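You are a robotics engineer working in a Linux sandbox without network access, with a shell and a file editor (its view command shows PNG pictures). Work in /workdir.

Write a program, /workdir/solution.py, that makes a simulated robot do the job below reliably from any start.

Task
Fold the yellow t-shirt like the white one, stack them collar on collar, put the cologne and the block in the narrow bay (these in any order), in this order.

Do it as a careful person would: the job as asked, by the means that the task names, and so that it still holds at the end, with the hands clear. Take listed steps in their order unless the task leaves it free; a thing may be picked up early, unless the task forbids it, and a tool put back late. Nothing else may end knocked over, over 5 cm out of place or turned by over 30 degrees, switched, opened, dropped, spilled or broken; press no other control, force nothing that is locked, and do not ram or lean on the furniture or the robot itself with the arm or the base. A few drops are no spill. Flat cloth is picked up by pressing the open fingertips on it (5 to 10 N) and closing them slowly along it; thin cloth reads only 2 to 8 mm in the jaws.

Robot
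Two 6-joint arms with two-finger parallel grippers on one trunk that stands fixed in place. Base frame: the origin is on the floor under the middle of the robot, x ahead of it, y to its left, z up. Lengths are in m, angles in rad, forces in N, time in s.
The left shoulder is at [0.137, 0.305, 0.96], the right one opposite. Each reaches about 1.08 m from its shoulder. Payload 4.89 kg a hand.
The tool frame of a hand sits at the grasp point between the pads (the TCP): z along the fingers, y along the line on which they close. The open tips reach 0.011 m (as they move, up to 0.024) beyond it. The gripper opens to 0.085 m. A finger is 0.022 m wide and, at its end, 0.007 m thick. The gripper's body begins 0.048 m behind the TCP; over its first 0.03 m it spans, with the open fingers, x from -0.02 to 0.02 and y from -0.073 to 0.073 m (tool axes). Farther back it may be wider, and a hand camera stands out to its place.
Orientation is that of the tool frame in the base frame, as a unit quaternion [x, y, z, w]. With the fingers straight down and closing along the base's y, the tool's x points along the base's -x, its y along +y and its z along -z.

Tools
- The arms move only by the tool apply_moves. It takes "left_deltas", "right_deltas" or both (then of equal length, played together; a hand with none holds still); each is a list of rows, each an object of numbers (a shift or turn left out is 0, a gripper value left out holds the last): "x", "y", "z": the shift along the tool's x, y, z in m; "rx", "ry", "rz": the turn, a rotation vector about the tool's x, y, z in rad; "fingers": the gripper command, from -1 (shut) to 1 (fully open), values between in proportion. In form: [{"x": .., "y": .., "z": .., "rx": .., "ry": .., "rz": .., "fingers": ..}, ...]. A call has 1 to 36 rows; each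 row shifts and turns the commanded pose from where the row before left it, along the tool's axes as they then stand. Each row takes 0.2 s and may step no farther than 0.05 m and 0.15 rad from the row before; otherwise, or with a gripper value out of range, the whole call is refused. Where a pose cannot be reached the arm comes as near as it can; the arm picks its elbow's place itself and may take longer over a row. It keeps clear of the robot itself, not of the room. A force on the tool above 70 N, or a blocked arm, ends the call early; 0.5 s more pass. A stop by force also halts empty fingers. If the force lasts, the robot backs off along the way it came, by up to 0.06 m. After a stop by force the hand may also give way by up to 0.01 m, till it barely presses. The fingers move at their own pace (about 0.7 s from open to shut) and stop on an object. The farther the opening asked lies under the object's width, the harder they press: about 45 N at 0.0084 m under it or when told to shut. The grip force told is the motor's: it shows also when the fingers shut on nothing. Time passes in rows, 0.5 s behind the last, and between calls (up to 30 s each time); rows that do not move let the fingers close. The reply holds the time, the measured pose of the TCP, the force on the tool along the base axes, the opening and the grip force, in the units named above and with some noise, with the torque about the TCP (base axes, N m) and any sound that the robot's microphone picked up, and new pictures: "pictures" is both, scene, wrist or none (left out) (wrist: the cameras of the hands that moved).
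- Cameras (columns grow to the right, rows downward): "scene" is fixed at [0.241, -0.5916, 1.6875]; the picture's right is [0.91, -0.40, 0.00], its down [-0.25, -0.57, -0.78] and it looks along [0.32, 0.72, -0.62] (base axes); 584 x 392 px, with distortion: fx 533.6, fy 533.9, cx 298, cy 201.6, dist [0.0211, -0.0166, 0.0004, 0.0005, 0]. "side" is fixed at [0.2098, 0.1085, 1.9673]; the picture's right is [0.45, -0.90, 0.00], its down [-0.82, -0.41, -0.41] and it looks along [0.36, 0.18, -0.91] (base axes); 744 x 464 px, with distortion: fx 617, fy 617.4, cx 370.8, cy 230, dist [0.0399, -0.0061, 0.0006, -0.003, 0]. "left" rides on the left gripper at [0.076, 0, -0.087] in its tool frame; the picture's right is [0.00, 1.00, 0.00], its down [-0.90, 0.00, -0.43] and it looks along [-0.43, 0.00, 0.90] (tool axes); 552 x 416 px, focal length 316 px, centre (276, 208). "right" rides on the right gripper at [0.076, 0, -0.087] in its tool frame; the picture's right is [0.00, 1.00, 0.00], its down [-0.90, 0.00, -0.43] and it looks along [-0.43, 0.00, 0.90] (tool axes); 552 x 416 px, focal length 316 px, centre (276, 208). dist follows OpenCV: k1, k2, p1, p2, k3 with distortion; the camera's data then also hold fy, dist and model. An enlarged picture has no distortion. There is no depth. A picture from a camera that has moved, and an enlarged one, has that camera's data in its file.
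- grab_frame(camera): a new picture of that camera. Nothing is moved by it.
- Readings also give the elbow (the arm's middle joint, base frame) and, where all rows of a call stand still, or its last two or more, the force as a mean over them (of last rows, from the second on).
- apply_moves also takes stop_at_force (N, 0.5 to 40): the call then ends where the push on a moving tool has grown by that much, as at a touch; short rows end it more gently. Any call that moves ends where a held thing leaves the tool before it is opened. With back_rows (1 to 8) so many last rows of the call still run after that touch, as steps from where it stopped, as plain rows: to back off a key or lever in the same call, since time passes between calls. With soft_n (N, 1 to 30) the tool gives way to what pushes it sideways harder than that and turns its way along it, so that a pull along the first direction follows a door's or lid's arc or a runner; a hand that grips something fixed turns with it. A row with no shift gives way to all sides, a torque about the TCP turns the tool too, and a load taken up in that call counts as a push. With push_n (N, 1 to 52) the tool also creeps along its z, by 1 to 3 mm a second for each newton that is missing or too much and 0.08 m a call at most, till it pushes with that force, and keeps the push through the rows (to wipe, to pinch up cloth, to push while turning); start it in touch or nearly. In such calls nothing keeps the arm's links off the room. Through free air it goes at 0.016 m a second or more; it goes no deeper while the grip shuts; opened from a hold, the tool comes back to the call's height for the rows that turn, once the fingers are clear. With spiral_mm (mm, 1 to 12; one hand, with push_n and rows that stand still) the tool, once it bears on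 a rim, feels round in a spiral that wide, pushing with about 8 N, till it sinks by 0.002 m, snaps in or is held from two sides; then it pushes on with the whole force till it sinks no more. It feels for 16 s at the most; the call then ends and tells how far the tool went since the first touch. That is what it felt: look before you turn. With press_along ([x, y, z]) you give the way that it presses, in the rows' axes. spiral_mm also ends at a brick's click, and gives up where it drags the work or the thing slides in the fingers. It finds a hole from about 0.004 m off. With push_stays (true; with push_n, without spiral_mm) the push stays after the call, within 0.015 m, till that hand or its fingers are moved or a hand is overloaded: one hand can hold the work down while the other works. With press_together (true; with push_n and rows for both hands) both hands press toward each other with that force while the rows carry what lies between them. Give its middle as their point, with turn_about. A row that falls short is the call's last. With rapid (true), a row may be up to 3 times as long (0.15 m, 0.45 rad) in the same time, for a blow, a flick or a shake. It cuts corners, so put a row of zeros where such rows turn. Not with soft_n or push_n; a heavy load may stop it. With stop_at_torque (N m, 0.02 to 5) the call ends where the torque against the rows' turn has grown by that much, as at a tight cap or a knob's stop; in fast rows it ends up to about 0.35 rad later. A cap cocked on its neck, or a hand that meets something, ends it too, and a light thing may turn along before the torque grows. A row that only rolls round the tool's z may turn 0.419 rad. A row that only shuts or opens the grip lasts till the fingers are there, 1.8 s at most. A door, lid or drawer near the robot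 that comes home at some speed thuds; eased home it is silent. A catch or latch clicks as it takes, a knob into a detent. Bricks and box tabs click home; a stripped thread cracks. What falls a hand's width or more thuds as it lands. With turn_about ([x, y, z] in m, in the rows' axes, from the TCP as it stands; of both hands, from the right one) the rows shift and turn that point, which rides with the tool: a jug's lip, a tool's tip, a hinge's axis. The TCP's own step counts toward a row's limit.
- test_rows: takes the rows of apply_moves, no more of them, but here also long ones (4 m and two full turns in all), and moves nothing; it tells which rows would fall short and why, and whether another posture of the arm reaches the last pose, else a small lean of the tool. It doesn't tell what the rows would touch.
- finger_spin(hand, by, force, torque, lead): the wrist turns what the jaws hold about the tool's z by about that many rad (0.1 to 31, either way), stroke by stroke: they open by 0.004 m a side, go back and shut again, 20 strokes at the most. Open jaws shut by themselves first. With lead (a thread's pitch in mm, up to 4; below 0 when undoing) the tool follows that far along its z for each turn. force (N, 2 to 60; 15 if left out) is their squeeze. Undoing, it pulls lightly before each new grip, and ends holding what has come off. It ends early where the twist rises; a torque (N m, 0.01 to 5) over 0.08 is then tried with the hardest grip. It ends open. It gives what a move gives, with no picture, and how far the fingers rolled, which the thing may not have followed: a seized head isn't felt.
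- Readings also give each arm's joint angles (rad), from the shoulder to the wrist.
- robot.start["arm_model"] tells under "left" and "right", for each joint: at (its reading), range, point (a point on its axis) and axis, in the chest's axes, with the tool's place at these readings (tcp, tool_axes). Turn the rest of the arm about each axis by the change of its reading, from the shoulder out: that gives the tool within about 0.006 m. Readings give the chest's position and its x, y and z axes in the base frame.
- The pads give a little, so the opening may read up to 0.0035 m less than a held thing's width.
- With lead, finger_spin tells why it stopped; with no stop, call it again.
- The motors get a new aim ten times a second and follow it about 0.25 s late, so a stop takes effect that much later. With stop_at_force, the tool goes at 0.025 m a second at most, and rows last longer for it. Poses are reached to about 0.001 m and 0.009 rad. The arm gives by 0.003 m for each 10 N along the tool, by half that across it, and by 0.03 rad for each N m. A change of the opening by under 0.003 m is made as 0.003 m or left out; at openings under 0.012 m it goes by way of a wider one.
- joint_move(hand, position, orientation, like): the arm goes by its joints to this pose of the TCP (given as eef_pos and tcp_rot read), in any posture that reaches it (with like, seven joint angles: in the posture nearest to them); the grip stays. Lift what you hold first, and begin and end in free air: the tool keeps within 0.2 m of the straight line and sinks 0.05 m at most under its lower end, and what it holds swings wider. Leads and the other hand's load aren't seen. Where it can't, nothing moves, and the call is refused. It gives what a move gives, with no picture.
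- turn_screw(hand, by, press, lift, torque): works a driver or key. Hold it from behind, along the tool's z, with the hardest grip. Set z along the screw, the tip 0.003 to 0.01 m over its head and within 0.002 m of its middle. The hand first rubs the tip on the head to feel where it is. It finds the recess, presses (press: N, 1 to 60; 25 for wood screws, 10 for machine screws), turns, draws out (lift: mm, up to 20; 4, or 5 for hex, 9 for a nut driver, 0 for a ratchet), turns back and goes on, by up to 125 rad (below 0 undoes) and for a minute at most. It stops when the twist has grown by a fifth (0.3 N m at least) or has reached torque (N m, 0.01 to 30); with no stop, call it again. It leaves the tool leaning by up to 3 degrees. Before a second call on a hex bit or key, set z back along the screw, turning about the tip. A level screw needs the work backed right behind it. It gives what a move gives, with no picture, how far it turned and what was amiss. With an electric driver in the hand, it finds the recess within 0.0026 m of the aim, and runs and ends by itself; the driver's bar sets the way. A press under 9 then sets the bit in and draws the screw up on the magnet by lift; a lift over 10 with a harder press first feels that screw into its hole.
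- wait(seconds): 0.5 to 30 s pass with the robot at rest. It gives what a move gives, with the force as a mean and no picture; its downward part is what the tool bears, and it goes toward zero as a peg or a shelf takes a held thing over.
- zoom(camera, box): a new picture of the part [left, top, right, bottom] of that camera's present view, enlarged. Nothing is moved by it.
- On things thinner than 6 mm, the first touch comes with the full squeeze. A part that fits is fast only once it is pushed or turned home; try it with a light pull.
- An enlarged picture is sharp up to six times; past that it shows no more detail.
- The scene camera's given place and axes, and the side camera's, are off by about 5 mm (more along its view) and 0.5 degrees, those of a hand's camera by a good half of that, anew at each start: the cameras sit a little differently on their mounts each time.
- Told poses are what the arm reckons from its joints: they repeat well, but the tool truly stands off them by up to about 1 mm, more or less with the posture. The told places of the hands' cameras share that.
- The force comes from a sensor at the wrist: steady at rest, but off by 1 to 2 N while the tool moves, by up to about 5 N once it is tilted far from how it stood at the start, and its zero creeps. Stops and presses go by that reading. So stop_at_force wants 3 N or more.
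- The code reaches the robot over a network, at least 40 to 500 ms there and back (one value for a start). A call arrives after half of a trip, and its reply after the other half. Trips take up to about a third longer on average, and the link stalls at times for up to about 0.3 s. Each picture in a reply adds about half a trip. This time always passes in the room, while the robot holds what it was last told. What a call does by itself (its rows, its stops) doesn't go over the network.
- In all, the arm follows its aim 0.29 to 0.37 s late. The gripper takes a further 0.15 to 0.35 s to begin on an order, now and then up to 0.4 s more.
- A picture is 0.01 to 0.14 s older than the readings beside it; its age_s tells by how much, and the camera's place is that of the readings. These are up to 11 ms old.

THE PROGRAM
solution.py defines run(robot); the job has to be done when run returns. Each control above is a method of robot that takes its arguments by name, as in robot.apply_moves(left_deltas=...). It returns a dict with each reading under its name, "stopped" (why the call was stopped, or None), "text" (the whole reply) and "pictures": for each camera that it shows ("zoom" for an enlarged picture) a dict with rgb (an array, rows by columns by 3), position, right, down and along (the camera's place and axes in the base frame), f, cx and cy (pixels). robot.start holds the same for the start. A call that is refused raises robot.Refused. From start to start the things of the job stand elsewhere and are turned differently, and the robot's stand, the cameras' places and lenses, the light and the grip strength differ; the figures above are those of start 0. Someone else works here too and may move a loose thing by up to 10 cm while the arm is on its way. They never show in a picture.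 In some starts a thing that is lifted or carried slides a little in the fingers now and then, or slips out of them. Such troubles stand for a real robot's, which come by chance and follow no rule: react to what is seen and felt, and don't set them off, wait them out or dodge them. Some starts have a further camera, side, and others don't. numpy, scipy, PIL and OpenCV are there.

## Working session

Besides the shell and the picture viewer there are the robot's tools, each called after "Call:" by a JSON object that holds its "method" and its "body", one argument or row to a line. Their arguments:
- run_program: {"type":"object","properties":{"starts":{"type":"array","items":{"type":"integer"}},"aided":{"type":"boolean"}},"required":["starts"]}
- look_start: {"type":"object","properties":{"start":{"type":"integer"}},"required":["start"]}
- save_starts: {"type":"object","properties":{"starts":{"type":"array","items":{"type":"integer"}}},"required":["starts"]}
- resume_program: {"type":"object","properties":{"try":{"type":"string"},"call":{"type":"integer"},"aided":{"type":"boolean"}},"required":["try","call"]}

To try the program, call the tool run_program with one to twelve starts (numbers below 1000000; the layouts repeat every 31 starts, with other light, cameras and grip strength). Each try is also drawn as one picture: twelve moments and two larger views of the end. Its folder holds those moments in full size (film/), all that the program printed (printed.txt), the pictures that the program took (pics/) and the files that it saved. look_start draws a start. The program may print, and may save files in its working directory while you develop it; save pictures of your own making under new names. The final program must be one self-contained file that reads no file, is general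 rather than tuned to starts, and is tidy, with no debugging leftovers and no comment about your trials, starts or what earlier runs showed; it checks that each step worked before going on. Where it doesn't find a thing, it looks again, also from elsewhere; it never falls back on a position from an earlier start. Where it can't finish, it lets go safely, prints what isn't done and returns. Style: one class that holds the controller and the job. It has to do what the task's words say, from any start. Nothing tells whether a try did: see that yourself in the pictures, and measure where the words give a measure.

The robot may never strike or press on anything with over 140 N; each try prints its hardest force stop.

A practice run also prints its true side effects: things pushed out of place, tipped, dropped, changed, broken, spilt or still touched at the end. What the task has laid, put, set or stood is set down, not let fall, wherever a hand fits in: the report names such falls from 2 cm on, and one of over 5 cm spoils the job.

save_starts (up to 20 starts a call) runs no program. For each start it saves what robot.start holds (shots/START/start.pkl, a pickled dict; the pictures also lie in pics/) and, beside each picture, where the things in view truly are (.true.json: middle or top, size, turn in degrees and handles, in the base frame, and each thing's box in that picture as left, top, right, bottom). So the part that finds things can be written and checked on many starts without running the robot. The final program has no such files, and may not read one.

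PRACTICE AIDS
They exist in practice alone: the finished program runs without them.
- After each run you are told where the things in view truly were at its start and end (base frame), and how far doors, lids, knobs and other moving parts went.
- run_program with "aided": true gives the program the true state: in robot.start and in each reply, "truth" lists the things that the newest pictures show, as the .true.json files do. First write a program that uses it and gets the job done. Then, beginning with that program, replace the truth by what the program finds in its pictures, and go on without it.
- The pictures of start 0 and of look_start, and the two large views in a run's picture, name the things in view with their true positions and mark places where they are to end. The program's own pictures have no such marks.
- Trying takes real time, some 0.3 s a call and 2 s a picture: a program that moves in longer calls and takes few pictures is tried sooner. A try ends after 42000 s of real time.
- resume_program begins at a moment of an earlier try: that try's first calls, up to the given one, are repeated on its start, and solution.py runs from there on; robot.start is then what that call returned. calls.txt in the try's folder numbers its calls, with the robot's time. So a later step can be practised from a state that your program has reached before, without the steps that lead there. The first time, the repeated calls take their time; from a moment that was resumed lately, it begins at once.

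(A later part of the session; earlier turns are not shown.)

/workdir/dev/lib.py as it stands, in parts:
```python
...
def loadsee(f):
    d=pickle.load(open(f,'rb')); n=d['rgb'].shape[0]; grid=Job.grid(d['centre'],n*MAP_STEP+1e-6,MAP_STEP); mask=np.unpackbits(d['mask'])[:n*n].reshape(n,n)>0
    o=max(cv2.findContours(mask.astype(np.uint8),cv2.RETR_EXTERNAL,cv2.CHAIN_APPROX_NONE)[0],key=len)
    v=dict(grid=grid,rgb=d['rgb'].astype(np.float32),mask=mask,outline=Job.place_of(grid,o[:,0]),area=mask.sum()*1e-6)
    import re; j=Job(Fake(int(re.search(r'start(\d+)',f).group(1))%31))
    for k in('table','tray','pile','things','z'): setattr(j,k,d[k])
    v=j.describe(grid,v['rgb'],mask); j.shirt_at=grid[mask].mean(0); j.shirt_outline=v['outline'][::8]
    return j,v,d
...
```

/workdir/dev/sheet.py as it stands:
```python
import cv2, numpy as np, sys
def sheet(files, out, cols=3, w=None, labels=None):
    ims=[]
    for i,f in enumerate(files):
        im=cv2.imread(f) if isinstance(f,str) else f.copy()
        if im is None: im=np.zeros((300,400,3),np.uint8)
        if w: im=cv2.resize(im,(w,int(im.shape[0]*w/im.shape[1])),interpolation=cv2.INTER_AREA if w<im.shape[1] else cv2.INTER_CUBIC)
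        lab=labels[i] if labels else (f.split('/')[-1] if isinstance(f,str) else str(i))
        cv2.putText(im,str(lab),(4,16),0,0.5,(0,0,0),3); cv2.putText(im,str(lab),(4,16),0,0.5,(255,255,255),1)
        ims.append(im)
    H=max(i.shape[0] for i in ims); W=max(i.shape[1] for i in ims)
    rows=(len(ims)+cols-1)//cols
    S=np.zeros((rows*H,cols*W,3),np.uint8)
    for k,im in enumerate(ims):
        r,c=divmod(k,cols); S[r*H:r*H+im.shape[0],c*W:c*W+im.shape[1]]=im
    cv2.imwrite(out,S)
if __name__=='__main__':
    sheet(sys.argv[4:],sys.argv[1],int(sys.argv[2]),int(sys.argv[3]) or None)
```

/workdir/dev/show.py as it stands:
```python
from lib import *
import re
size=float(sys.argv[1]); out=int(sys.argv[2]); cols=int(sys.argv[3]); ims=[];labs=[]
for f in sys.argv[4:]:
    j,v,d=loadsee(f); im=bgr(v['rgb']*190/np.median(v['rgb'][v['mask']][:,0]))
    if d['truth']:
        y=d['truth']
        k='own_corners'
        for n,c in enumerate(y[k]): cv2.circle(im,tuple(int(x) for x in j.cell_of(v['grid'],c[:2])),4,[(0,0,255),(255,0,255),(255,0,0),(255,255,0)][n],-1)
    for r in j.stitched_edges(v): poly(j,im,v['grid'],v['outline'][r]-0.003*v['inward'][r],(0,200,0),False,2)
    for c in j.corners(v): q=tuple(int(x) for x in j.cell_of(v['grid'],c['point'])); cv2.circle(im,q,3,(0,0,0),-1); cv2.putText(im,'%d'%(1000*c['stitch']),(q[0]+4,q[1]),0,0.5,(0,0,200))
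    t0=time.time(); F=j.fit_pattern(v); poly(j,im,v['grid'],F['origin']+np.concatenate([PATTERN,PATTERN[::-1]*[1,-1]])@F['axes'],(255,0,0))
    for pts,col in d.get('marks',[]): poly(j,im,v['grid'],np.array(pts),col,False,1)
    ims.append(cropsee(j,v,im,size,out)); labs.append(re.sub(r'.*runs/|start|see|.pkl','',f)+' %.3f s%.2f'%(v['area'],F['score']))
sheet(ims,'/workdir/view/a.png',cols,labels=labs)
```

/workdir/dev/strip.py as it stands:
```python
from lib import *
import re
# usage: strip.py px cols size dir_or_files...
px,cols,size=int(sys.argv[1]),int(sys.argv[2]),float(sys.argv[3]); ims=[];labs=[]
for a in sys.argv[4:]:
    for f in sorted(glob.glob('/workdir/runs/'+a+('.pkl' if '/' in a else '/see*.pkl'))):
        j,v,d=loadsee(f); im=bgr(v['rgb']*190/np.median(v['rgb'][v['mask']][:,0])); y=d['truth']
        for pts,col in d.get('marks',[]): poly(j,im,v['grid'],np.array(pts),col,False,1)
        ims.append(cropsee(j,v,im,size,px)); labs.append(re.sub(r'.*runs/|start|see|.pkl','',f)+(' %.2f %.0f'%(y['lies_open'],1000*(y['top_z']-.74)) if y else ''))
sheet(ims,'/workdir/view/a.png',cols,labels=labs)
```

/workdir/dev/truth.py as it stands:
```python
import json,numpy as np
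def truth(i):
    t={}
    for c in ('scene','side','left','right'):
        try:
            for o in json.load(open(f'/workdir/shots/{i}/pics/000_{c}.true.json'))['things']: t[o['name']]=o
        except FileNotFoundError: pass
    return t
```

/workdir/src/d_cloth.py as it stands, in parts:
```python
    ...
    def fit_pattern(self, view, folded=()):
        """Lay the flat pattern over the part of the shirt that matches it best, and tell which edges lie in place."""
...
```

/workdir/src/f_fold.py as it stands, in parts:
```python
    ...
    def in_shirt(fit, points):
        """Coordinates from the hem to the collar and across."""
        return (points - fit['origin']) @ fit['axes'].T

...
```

View /workdir/view/b.png

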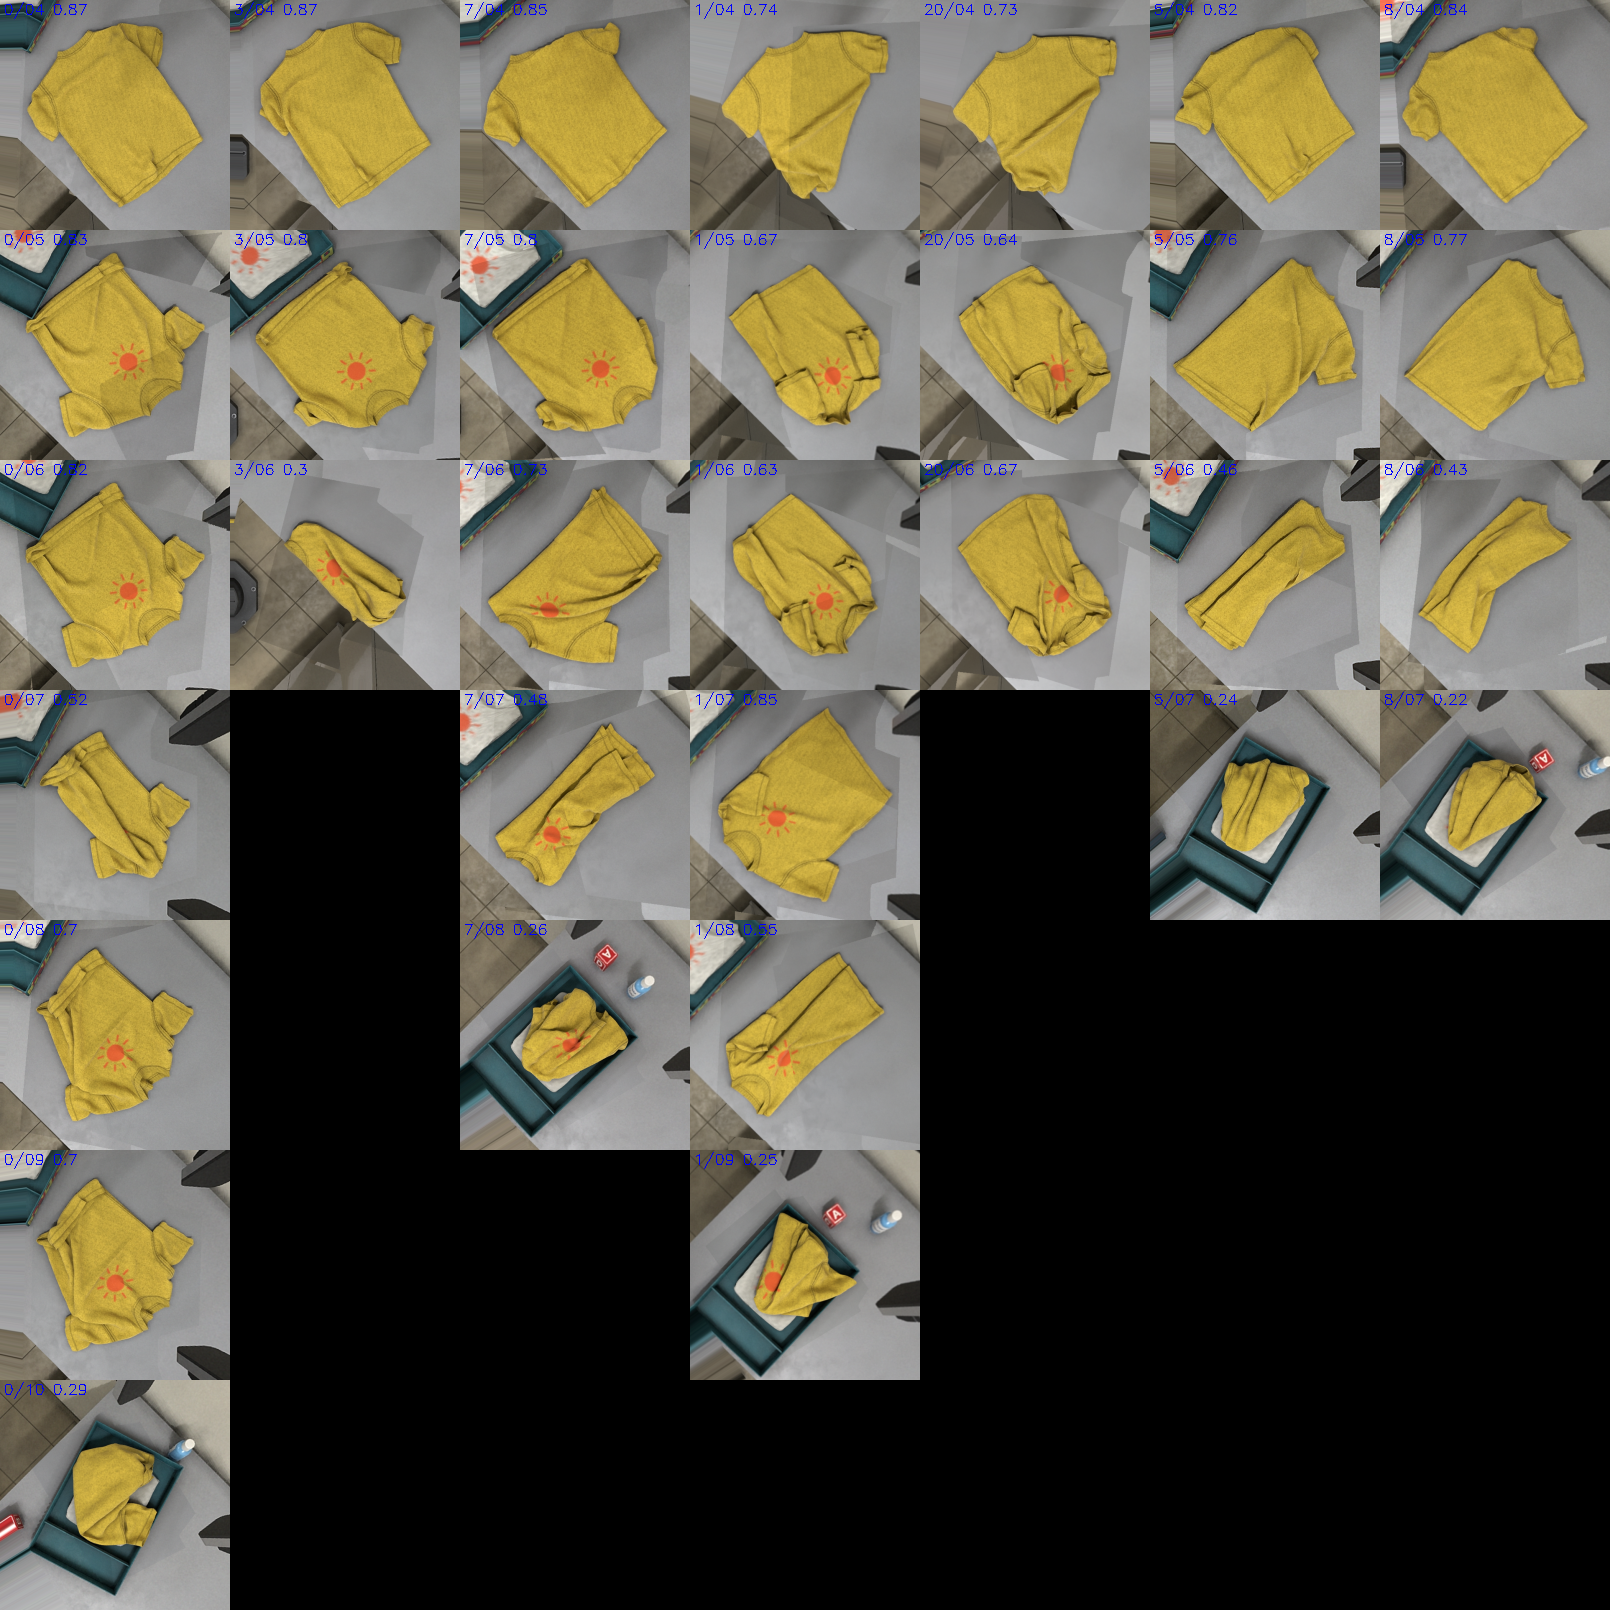

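View /workdir/view/a.png

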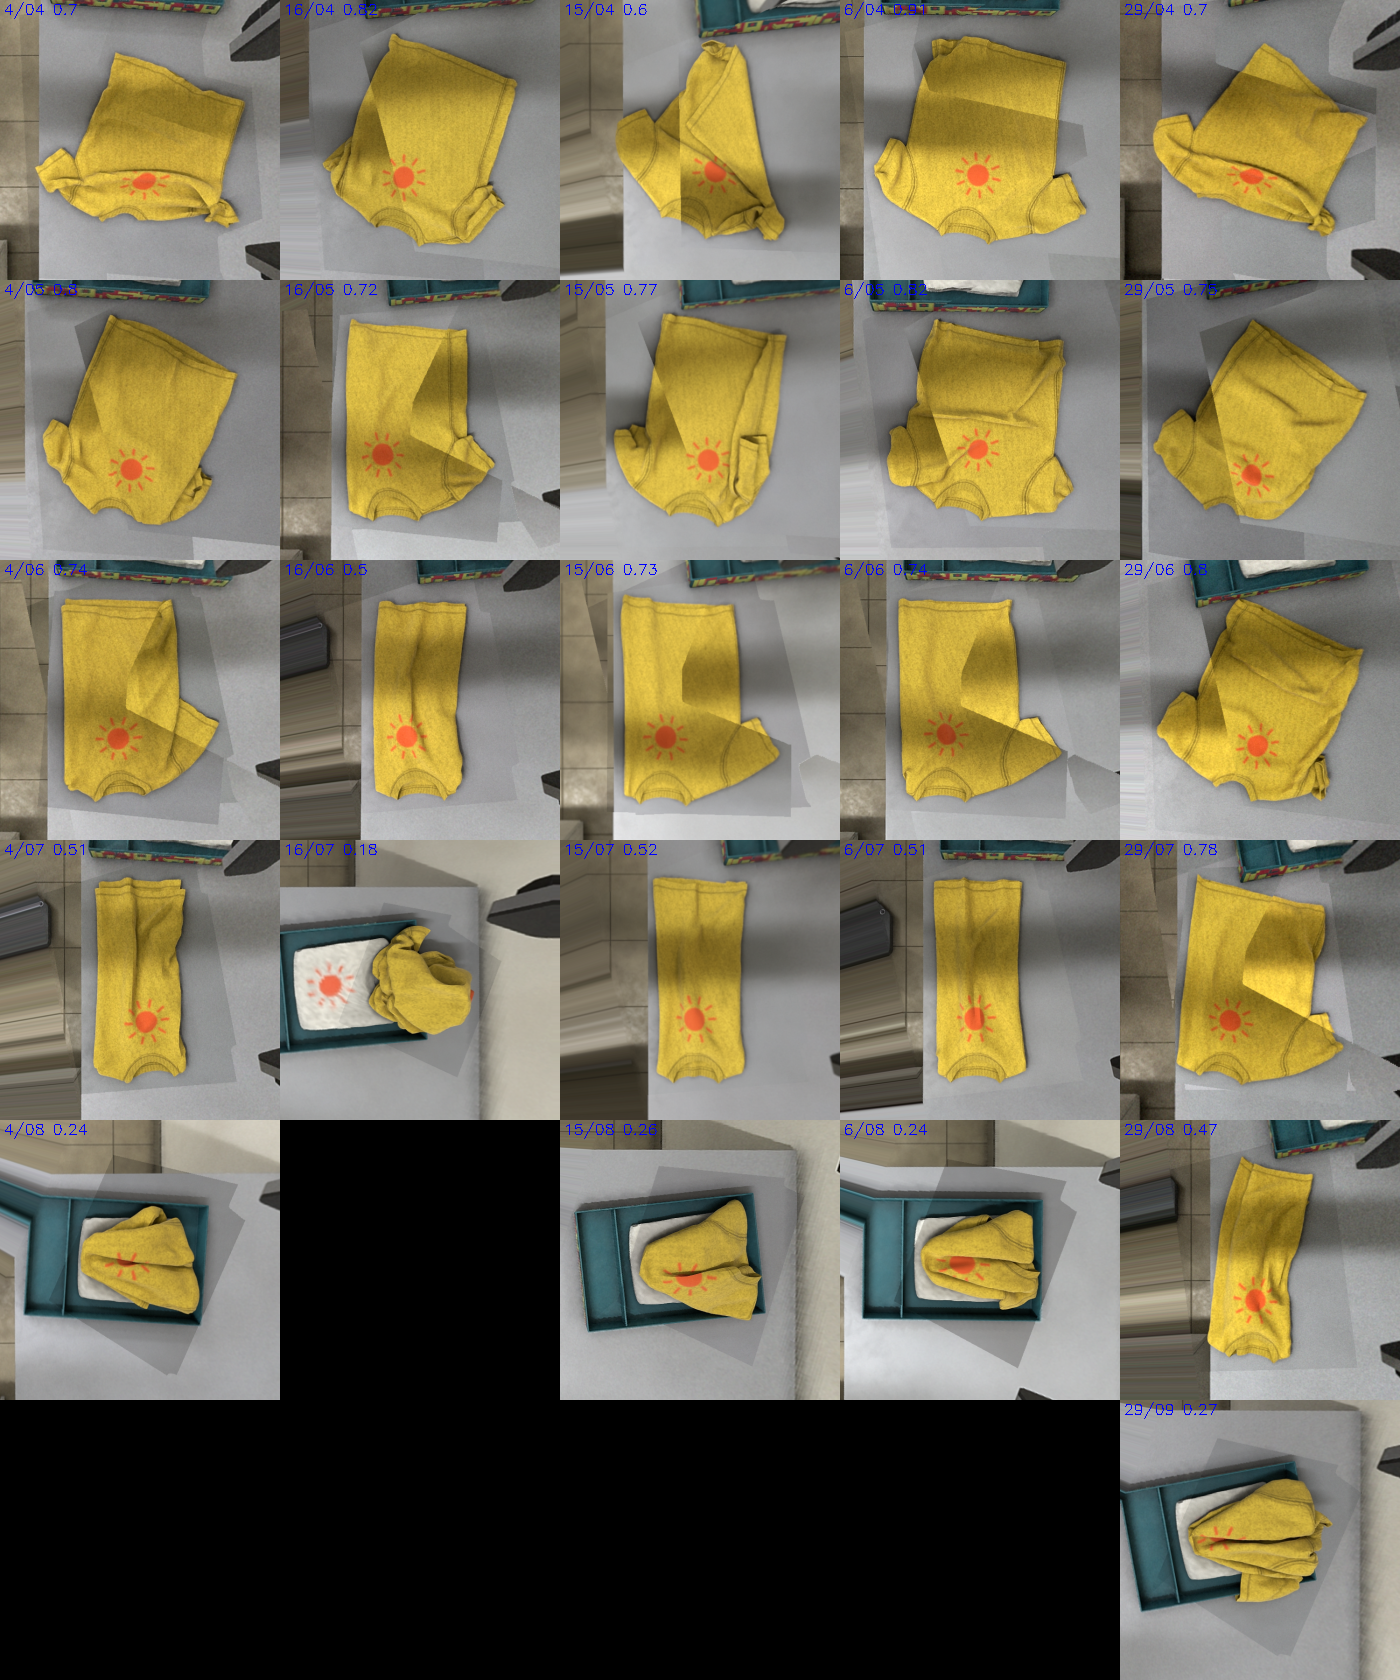

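```bash
cd /workdir/dev; for s in 1 20 5 8 3 0 15 16; do echo == $s; sed -n '/see03/,$p' ../runs/015_start$s/log.txt | grep -v TEXT | cut -c1-5,11-100 | sed 's/  */ /g' | tr '\n' ';' | cut -c1-1300; echo; done; python strip.py 500 3 0.58 015_start5/see05 015_start8/see05 015_start15/see06 015_start5/see06 015_start8/see06 015_start15/see07 015_start6/see05 015_start6/see06 015_start6/see07
```

```text
== 1
 126 see03 area 0.1035 (0.69, 0.775) call 49; 126 score 0.34 up 0; 126 hanging the shirt by its shoulders; 126 pulling the shirt within reach of both hands; 141 pinch l z3 t0.0 w4 F3; 152 see04 area 0.1095 (0.74, 0.765) call 60; 152 score 0.43 up 0; 152 hanging the shirt by its shoulders; 170 pinch l z2 t0.0 w4 F3 r z7 t0.5 w4 F3; 175 the shirt hangs 0.17 m wide; 192 see05 area 0.1013 (0.67, 0.789) call 74; 192 score 0.29 up 1; 192 hanging the shirt by its shoulders; 206 pinch l z7 t0.1 w5 F2 r z4 t0.1 w5 F3; 211 the shirt hangs 0.19 m wide; 227 see06 area 0.0951 (0.63, 0.781) call 88; 227 score 0.24 up 1; 227 folding the first side; 250 pinch l z4 t0.0 w3 F2 r z8 t0.5 w4 F5; 257 the shirt hangs 0.35 m wide; 274 see07 area 0.1264 (0.85, 0.776) call 102; 274 score 0.36 side -1; 274 folding the second side; 291 pinch l z3 t0.0 w3 F2 r z3 t0.0 w4 F2; 314 see08 area 0.0825 (0.55, 0.778) call 122; 314 score 0.65 up 1; 314 folding the shirt in two and laying it on the white one; 330 pinch l z4 t0.0 w4 F2; 350 see09 area 0.0406 (0.25, 0.826) call 138;

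== 20
 125 see03 area 0.1050 (0.71, 0.773) call 49; 125 score 0.35 up 0; 125 hanging the shirt by its shoulders; 125 pulling the shirt within reach of both hands; 141 pinch l z2 t0.0 w4 F2; 152 see04 area 0.1069 (0.73, 0.768) call 60; 152 score 0.41 up 0; 152 hanging the shirt by its shoulders; 176 pinch l z2 t0.0 w3 F3 r z7 t0.5 w3 F2; 181 the shirt hangs 0.17 m wide; 196 see05 area 0.0960 (0.64, 0.797) call 74; 196 score 0.26 up 1; 196 hanging the shirt by its shoulders; 212 pinch l z4 t0.2 w4 F3 r z6 t0.1 w4 F4; 218 the shirt hangs 0.20 m wide; 237 see06 area 0.0998 (0.67, 0.781) call 88; 237 score 0.25 up 1;

== 5
 117 see03 area 0.1008 (0.68, 0.77) call 49; 117 score 0.30 up 0; 117 hanging the shirt by its shoulders; 135 pinch l z4 t0.0 w2 F2 r z8 t0.7 w3 F3; 141 the shirt hangs 0.29 m wide; 156 see04 area 0.1229 (0.82, 0.769) call 63; 156 score 0.34 up 0; 156 folding the first side; 172 pinch l z2 t0.0 w4 F2 r z8 t0.6 w3 F4; 178 the shirt hangs 0.40 m wide; 193 see05 area 0.1140 (0.76, 0.77) call 77; 193 score 0.58 side 1; 193 folding the second side; 210 pinch l z2 t0.0 w4 F2 r z3 t0.2 w3 F3; 227 see06 area 0.0679 (0.46, 0.78) call 94; 227 score 0.55 up 0; 227 folding the shirt in two and laying it on the white one; 237 pinch l z4 t0.0 w4 F2; 254 see07 area 0.0391 (0.24, 0.824) call 110;

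== 8
 116 see03 area 0.1062 (0.71, 0.771) call 51; 116 score 0.35 up 0; 116 hanging the shirt by its shoulders; 129 pinch l z4 t0.0 w4 F2 r z8 t0.6 w3 F4; 134 the shirt hangs 0.29 m wide; 149 see04 area 0.1268 (0.84, 0.77) call 65; 149 score 0.47 up 0; 149 folding the first side; 170 pinch l z2 t0.0 w4 F3 r z8 t0.6 w2 F4; 175 the shirt hangs 0.40 m wide; 192 see05 area 0.1162 (0.77, 0.767) call 82; 192 score 0.41 side 1; 192 folding the second side; 213 pinch l z3 t0.0 w3 F3 r z2 t0.1 w3 F2; 232 see06 area 0.0647 (0.43, 0.788) call 99; 232 score 0.47 up 0; 232 folding the shirt in two and laying it on the white one; 246 pinch l z8 t0.0 w2 F1; 262 see07 area 0.0379 (0.22, 0.839) call 115;

== 3
 136 see03 area 0.1025 (0.68, 0.775) call 51; 136 score 0.35 up 0; 136 hanging the shirt by its shoulders; 156 pinch l z3 t0.0 w3 F3 r z7 t0.5 w2 F2; 162 the shirt hangs 0.29 m wide; 178 see04 area 0.1305 (0.87, 0.769) call 65; 178 score 0.48 up 0; 178 hanging the shirt by its hem; 197 pinch l z2 t0.0 w4 F3 r z2 t0.0 w4 F2; 203 the shirt hangs 0.27 m wide; 223 see05 area 0.1228 (0.8, 0.769) call 79; 223 score 0.31 up 1; 223 folding the first side; 242 pinch l z4 t0.0 w4 F3 r z5 t0.3 w4 F3; 247 STOP stopped in row 2 (left hand): the held thing left the tool; the commanded pose is no; 250 the shirt hangs 0.42 m wide; 267 see06 area 0.0418 (0.3, 0.806) call 93; 267 score 0.16 up 1;

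== 0
 130 see03 area 0.1028 (0.69, 0.774) call 51; 130 score 0.30 up 0; 130 hanging the shirt by its shoulders; 148 pinch l z5 t0.0 w4 F3 r z8 t0.6 w2 F4; 154 the shirt hangs 0.28 m wide; 170 see04 area 0.1297 (0.87, 0.765) call 65; 170 score 0.44 up 0; 170 hanging the shirt by its hem; 188 pinch l z4 t0.2 w4 F3 r z2 t0.0 w3 F3; 193 the shirt hangs 0.26 m wide; 211 see05 area 0.1238 (0.83, 0.772) call 79; 211 score 0.38 up 1; 211 folding the first side; 221 STOP stopped in row 2 (left hand): the held thing left the tool; the commanded pose is no; 228 pinch l z4 t0.0 w34 F0 r z7 t0.5 w10 F4; 235 the shirt hangs 0.44 m wide; 255 see06 area 0.1230 (0.82, 0.772) call 93; 255 score 0.25 side 1; 255 folding the second side; 272 pinch l z5 t0.1 w4 F2 r z8 t0.6 w4 F4; 281 see07 area 0.0758 (0.52, 0.801) call 103; 281 score 0.22 up 0; 281 pulling the shirt within reach of both hands; 296 pinch l z2 t0.0 w4 F2; 305 see08 area 0.1045 (0.7, 0.781) call 114; 305 score 0.19 up 1; 309 see09 area 0.1043 (0.7, 0.781) call 117; 309 score 0.02 up 1; 309 folding the shirt in two and laying it on the white one; 324 pinch l z3 t0.0 w4 F2; 343 see10 area 0.0467 (0.29, 0.82) call 133;

== 15
 114 see03 area 0.0930 (0.62, 0.77) call 49; 114 score 0.33 up 1; 114 hanging the shirt by its shoulders; 114 pulling the shirt within reach of both hands; 124 pinch r z2 t0.0 w3 F2; 134 see04 area 0.0897 (0.6, 0.77) call 60; 134 score 0.28 up 1; 134 hanging the shirt by its shoulders; 157 pinch l z7 t0.4 w3 F2 r z3 t0.0 w4 F3; 163 the shirt hangs 0.18 m wide; 177 see05 area 0.1154 (0.77, 0.774) call 74; 177 score 0.35 up 1; 177 folding the first side; 194 pinch l z3 t0.0 w4 F3 r z2 t0.0 w3 F3; 199 the shirt hangs 0.40 m wide; 214 see06 area 0.1094 (0.73, 0.762) call 88; 214 score 0.71 side -1; 214 folding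 the second side; 231 pinch l z3 t0.0 w4 F2 r z2 t0.0 w4 F3; 246 see07 area 0.0767 (0.52, 0.772) call 102; 246 score 0.71 up 1; 246 folding the shirt in two and laying it on the white one; 265 pinch l z4 t0.1 w4 F3; 284 see08 area 0.0415 (0.26, 0.817) call 118;

== 16
 118 see03 area 0.0907 (0.61, 0.774) call 49; 118 score 0.30 up 1; 118 hanging the shirt by its shoulders; 138 pinch l z9 t0.7 w2 F2 r z3 t0.0 w3 F2; 143 the shirt hangs 0.30 m wide; 159 see04 area 0.1225 (0.82, 0.773) call 63; 159 score 0.44 up 1; 159 folding the first side; 177 pinch l z4 t0.0 w4 F3 r z2 t0.0 w3 F3; 182 the shirt hangs 0.38 m wide; 198 see05 area 0.1066 (0.72, 0.766) call 77; 198 score 0.52 side -1; 198 folding the second side; 215 pinch l z3 t0.0 w4 F2 r z3 t0.0 w4 F3; 230 see06 area 0.0750 (0.5, 0.775) call 91; 230 score 0.61 up 1; 230 folding the shirt in two and laying it on the white one; 244 pinch r z3 t0.0 w4 F3; 260 see07 area 0.0349 (0.18, 0.874) call 103; 260 score 0.15 up 0; 260 pulling the shirt within reach of both hands;
```

View /workdir/view/a.png

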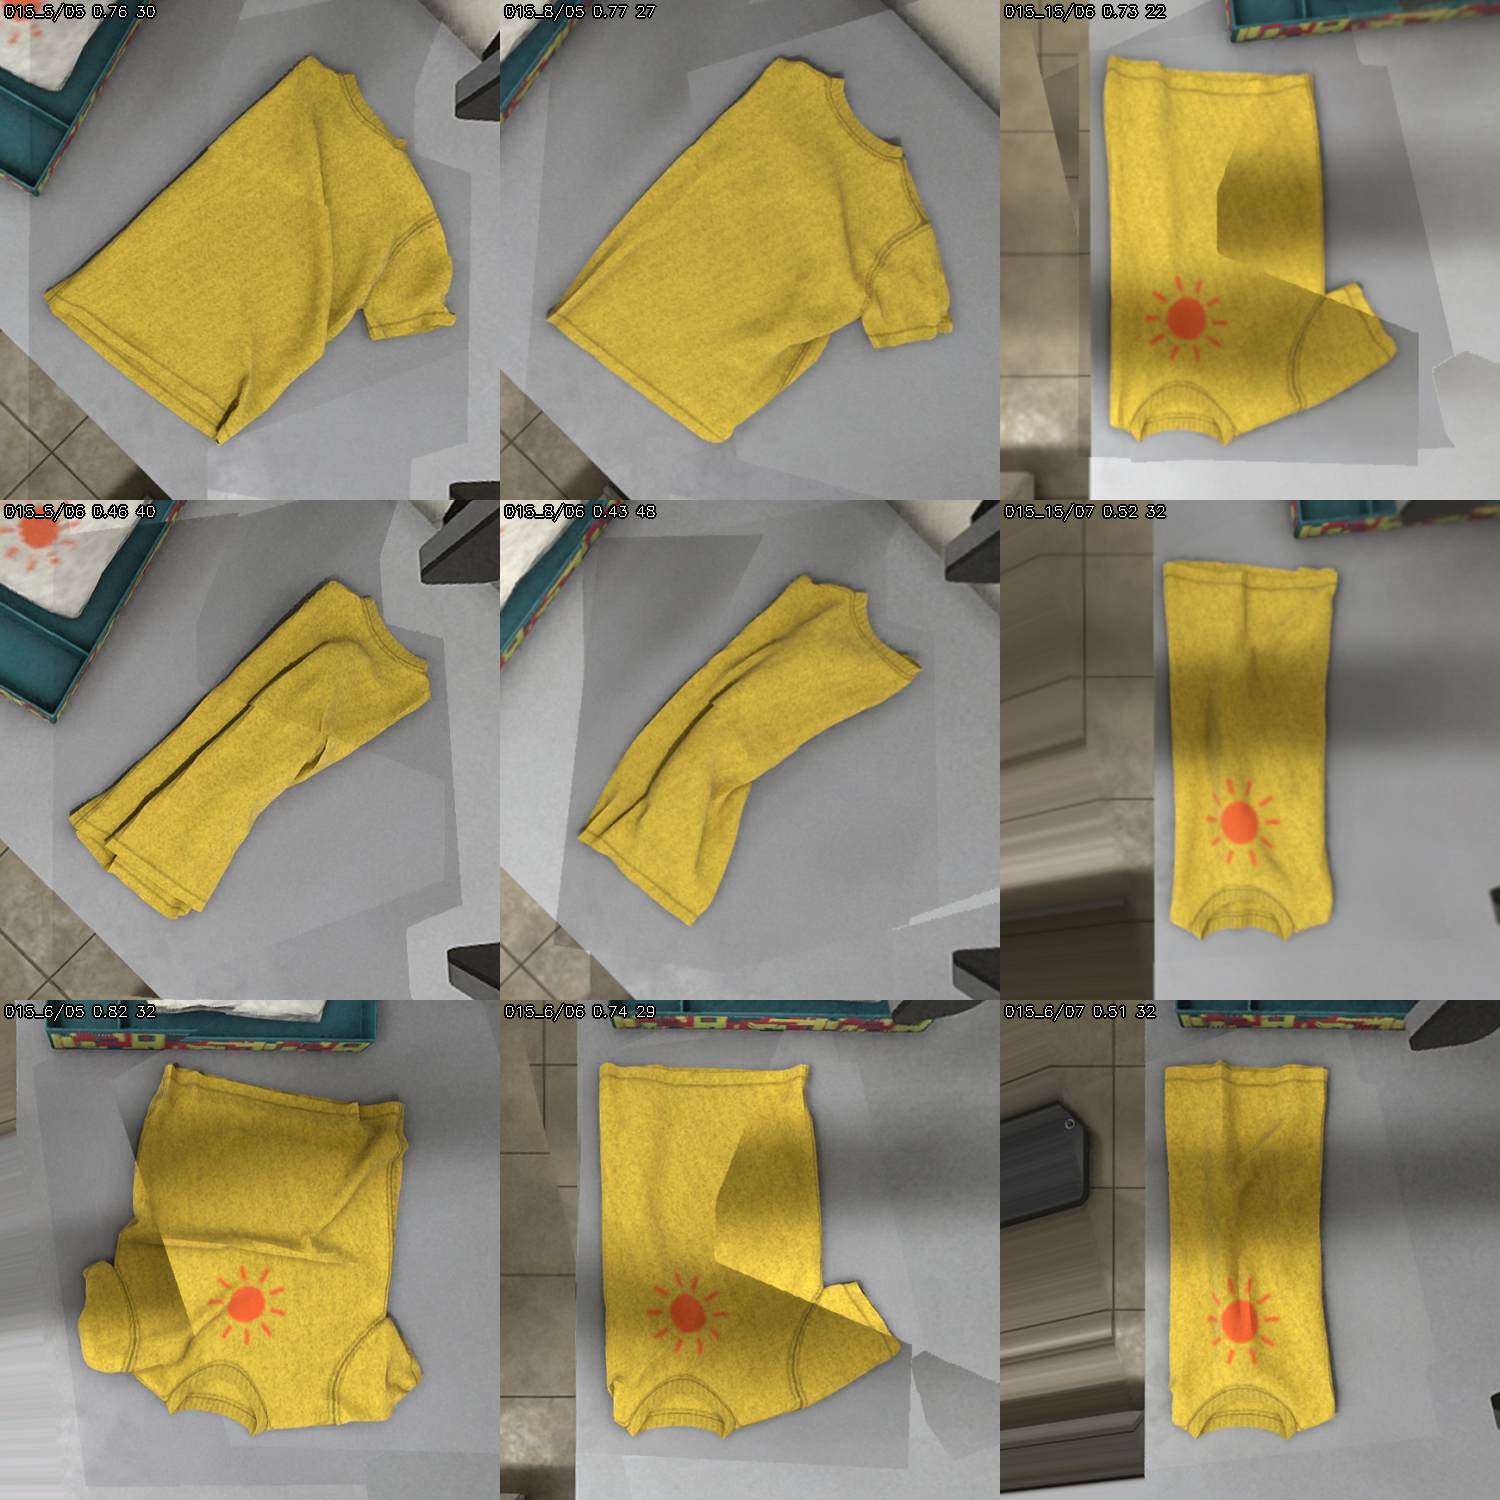

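```bash
cd /workdir/dev; python - <<'E'
from lib import *
ims=[]
for s in (5,8,15):
    for f in sorted(glob.glob(f'/workdir/runs/015_start{s}/shot*'))[:5]:
        ims.append(cv2.resize(cv2.imread(f),(320,300),interpolation=cv2.INTER_AREA))
sheet(ims,'/workdir/view/b.png',5)
for f,fo in [('5/see04',0),('5/see05',1),('5/see06',2),('8/see04',0),('8/see05',1),('8/see06',2),('15/see05',0),('15/see06',1),('15/see07',2),('6/see05',0),('6/see06',1),('6/see07',2)]:
    j,v,d=loadsee('/workdir/runs/015_start'+f+'.pkl')
    F=max((j.fit_pattern(v,k) for k in ([()],[(1,),(-1,)],[(1,-1)])[fo]),key=lambda F:F['score'])
    print(f,j.in_shirt(F,np.array(d['truth']['own_corners']+[d['truth']['neck']])[:,:2]).round(3).tolist())
E
python show.py 0.58 400 4 ../runs/015_start{5,8}/see0{4,5}.pkl ../runs/015_start{0,3,7}/see05.pkl ../runs/015_start4/see06.pkl; cat ../runs/015_start5/calls.txt | sed -n 63,80p | cut -c1-200
```

```text
5/see04 [[0.02, -0.143], [-0.003, 0.11], [0.313, 0.205], [0.277, -0.16], [0.385, 0.001]]
5/see05 [[0.037, -0.168], [0.0, 0.082], [0.323, -0.003], [0.339, -0.239], [0.432, -0.005]]
5/see06 [[0.019, -0.011], [0.006, 0.086], [0.319, -0.006], [0.356, 0.038], [0.429, -0.011]]
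8/see04 [[0.016, -0.143], [0.006, 0.15], [0.331, 0.193], [0.292, -0.153], [0.394, 0.002]]
8/see05 [[0.019, -0.143], [0.001, 0.057], [0.326, -0.02], [0.296, -0.258], [0.404, -0.036]]
8/see06 [[0.012, -0.026], [0.004, 0.036], [0.319, -0.02], [0.324, -0.015], [0.394, -0.032]]
15/see05 [[0.009, 0.086], [0.004, -0.141], [0.277, -0.208], [0.252, 0.077], [0.415, -0.008]]
15/see06 [[0.015, 0.136], [0.005, -0.049], [0.331, 0.039], [0.344, 0.231], [0.425, -0.006]]
15/see07 [[0.011, 0.073], [0.004, -0.043], [0.33, 0.059], [0.354, -0.028], [0.425, -0.008]]
6/see05 [[-0.01, 0.128], [-0.001, -0.145], [0.302, -0.162], [0.294, 0.184], [0.38, -0.013]]
6/see06 [[0.004, 0.141], [0.01, -0.04], [0.329, 0.012], [0.338, 0.235], [0.413, -0.014]]
6/see07 [[0.002, 0.05], [0.013, -0.031], [0.334, 0.025], [0.348, -0.035], [0.418, -0.013]]
63 156.2 s zoom
64 161.7 s apply_moves
65 163.0 s apply_moves
66 164.3 s apply_moves
67 172.1 s apply_moves
68 175.8 s apply_moves
69 178.2 s apply_moves
70 183.1 s apply_moves
71 185.9 s apply_moves
72 190.9 s apply_moves
73 191.0 s grab_frame
74 191.3 s zoom
75 193.4 s apply_moves
76 193.5 s grab_frame
77 193.8 s zoom
78 199.2 s apply_moves
79 200.6 s apply_moves
80 201.9 s apply_moves
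```

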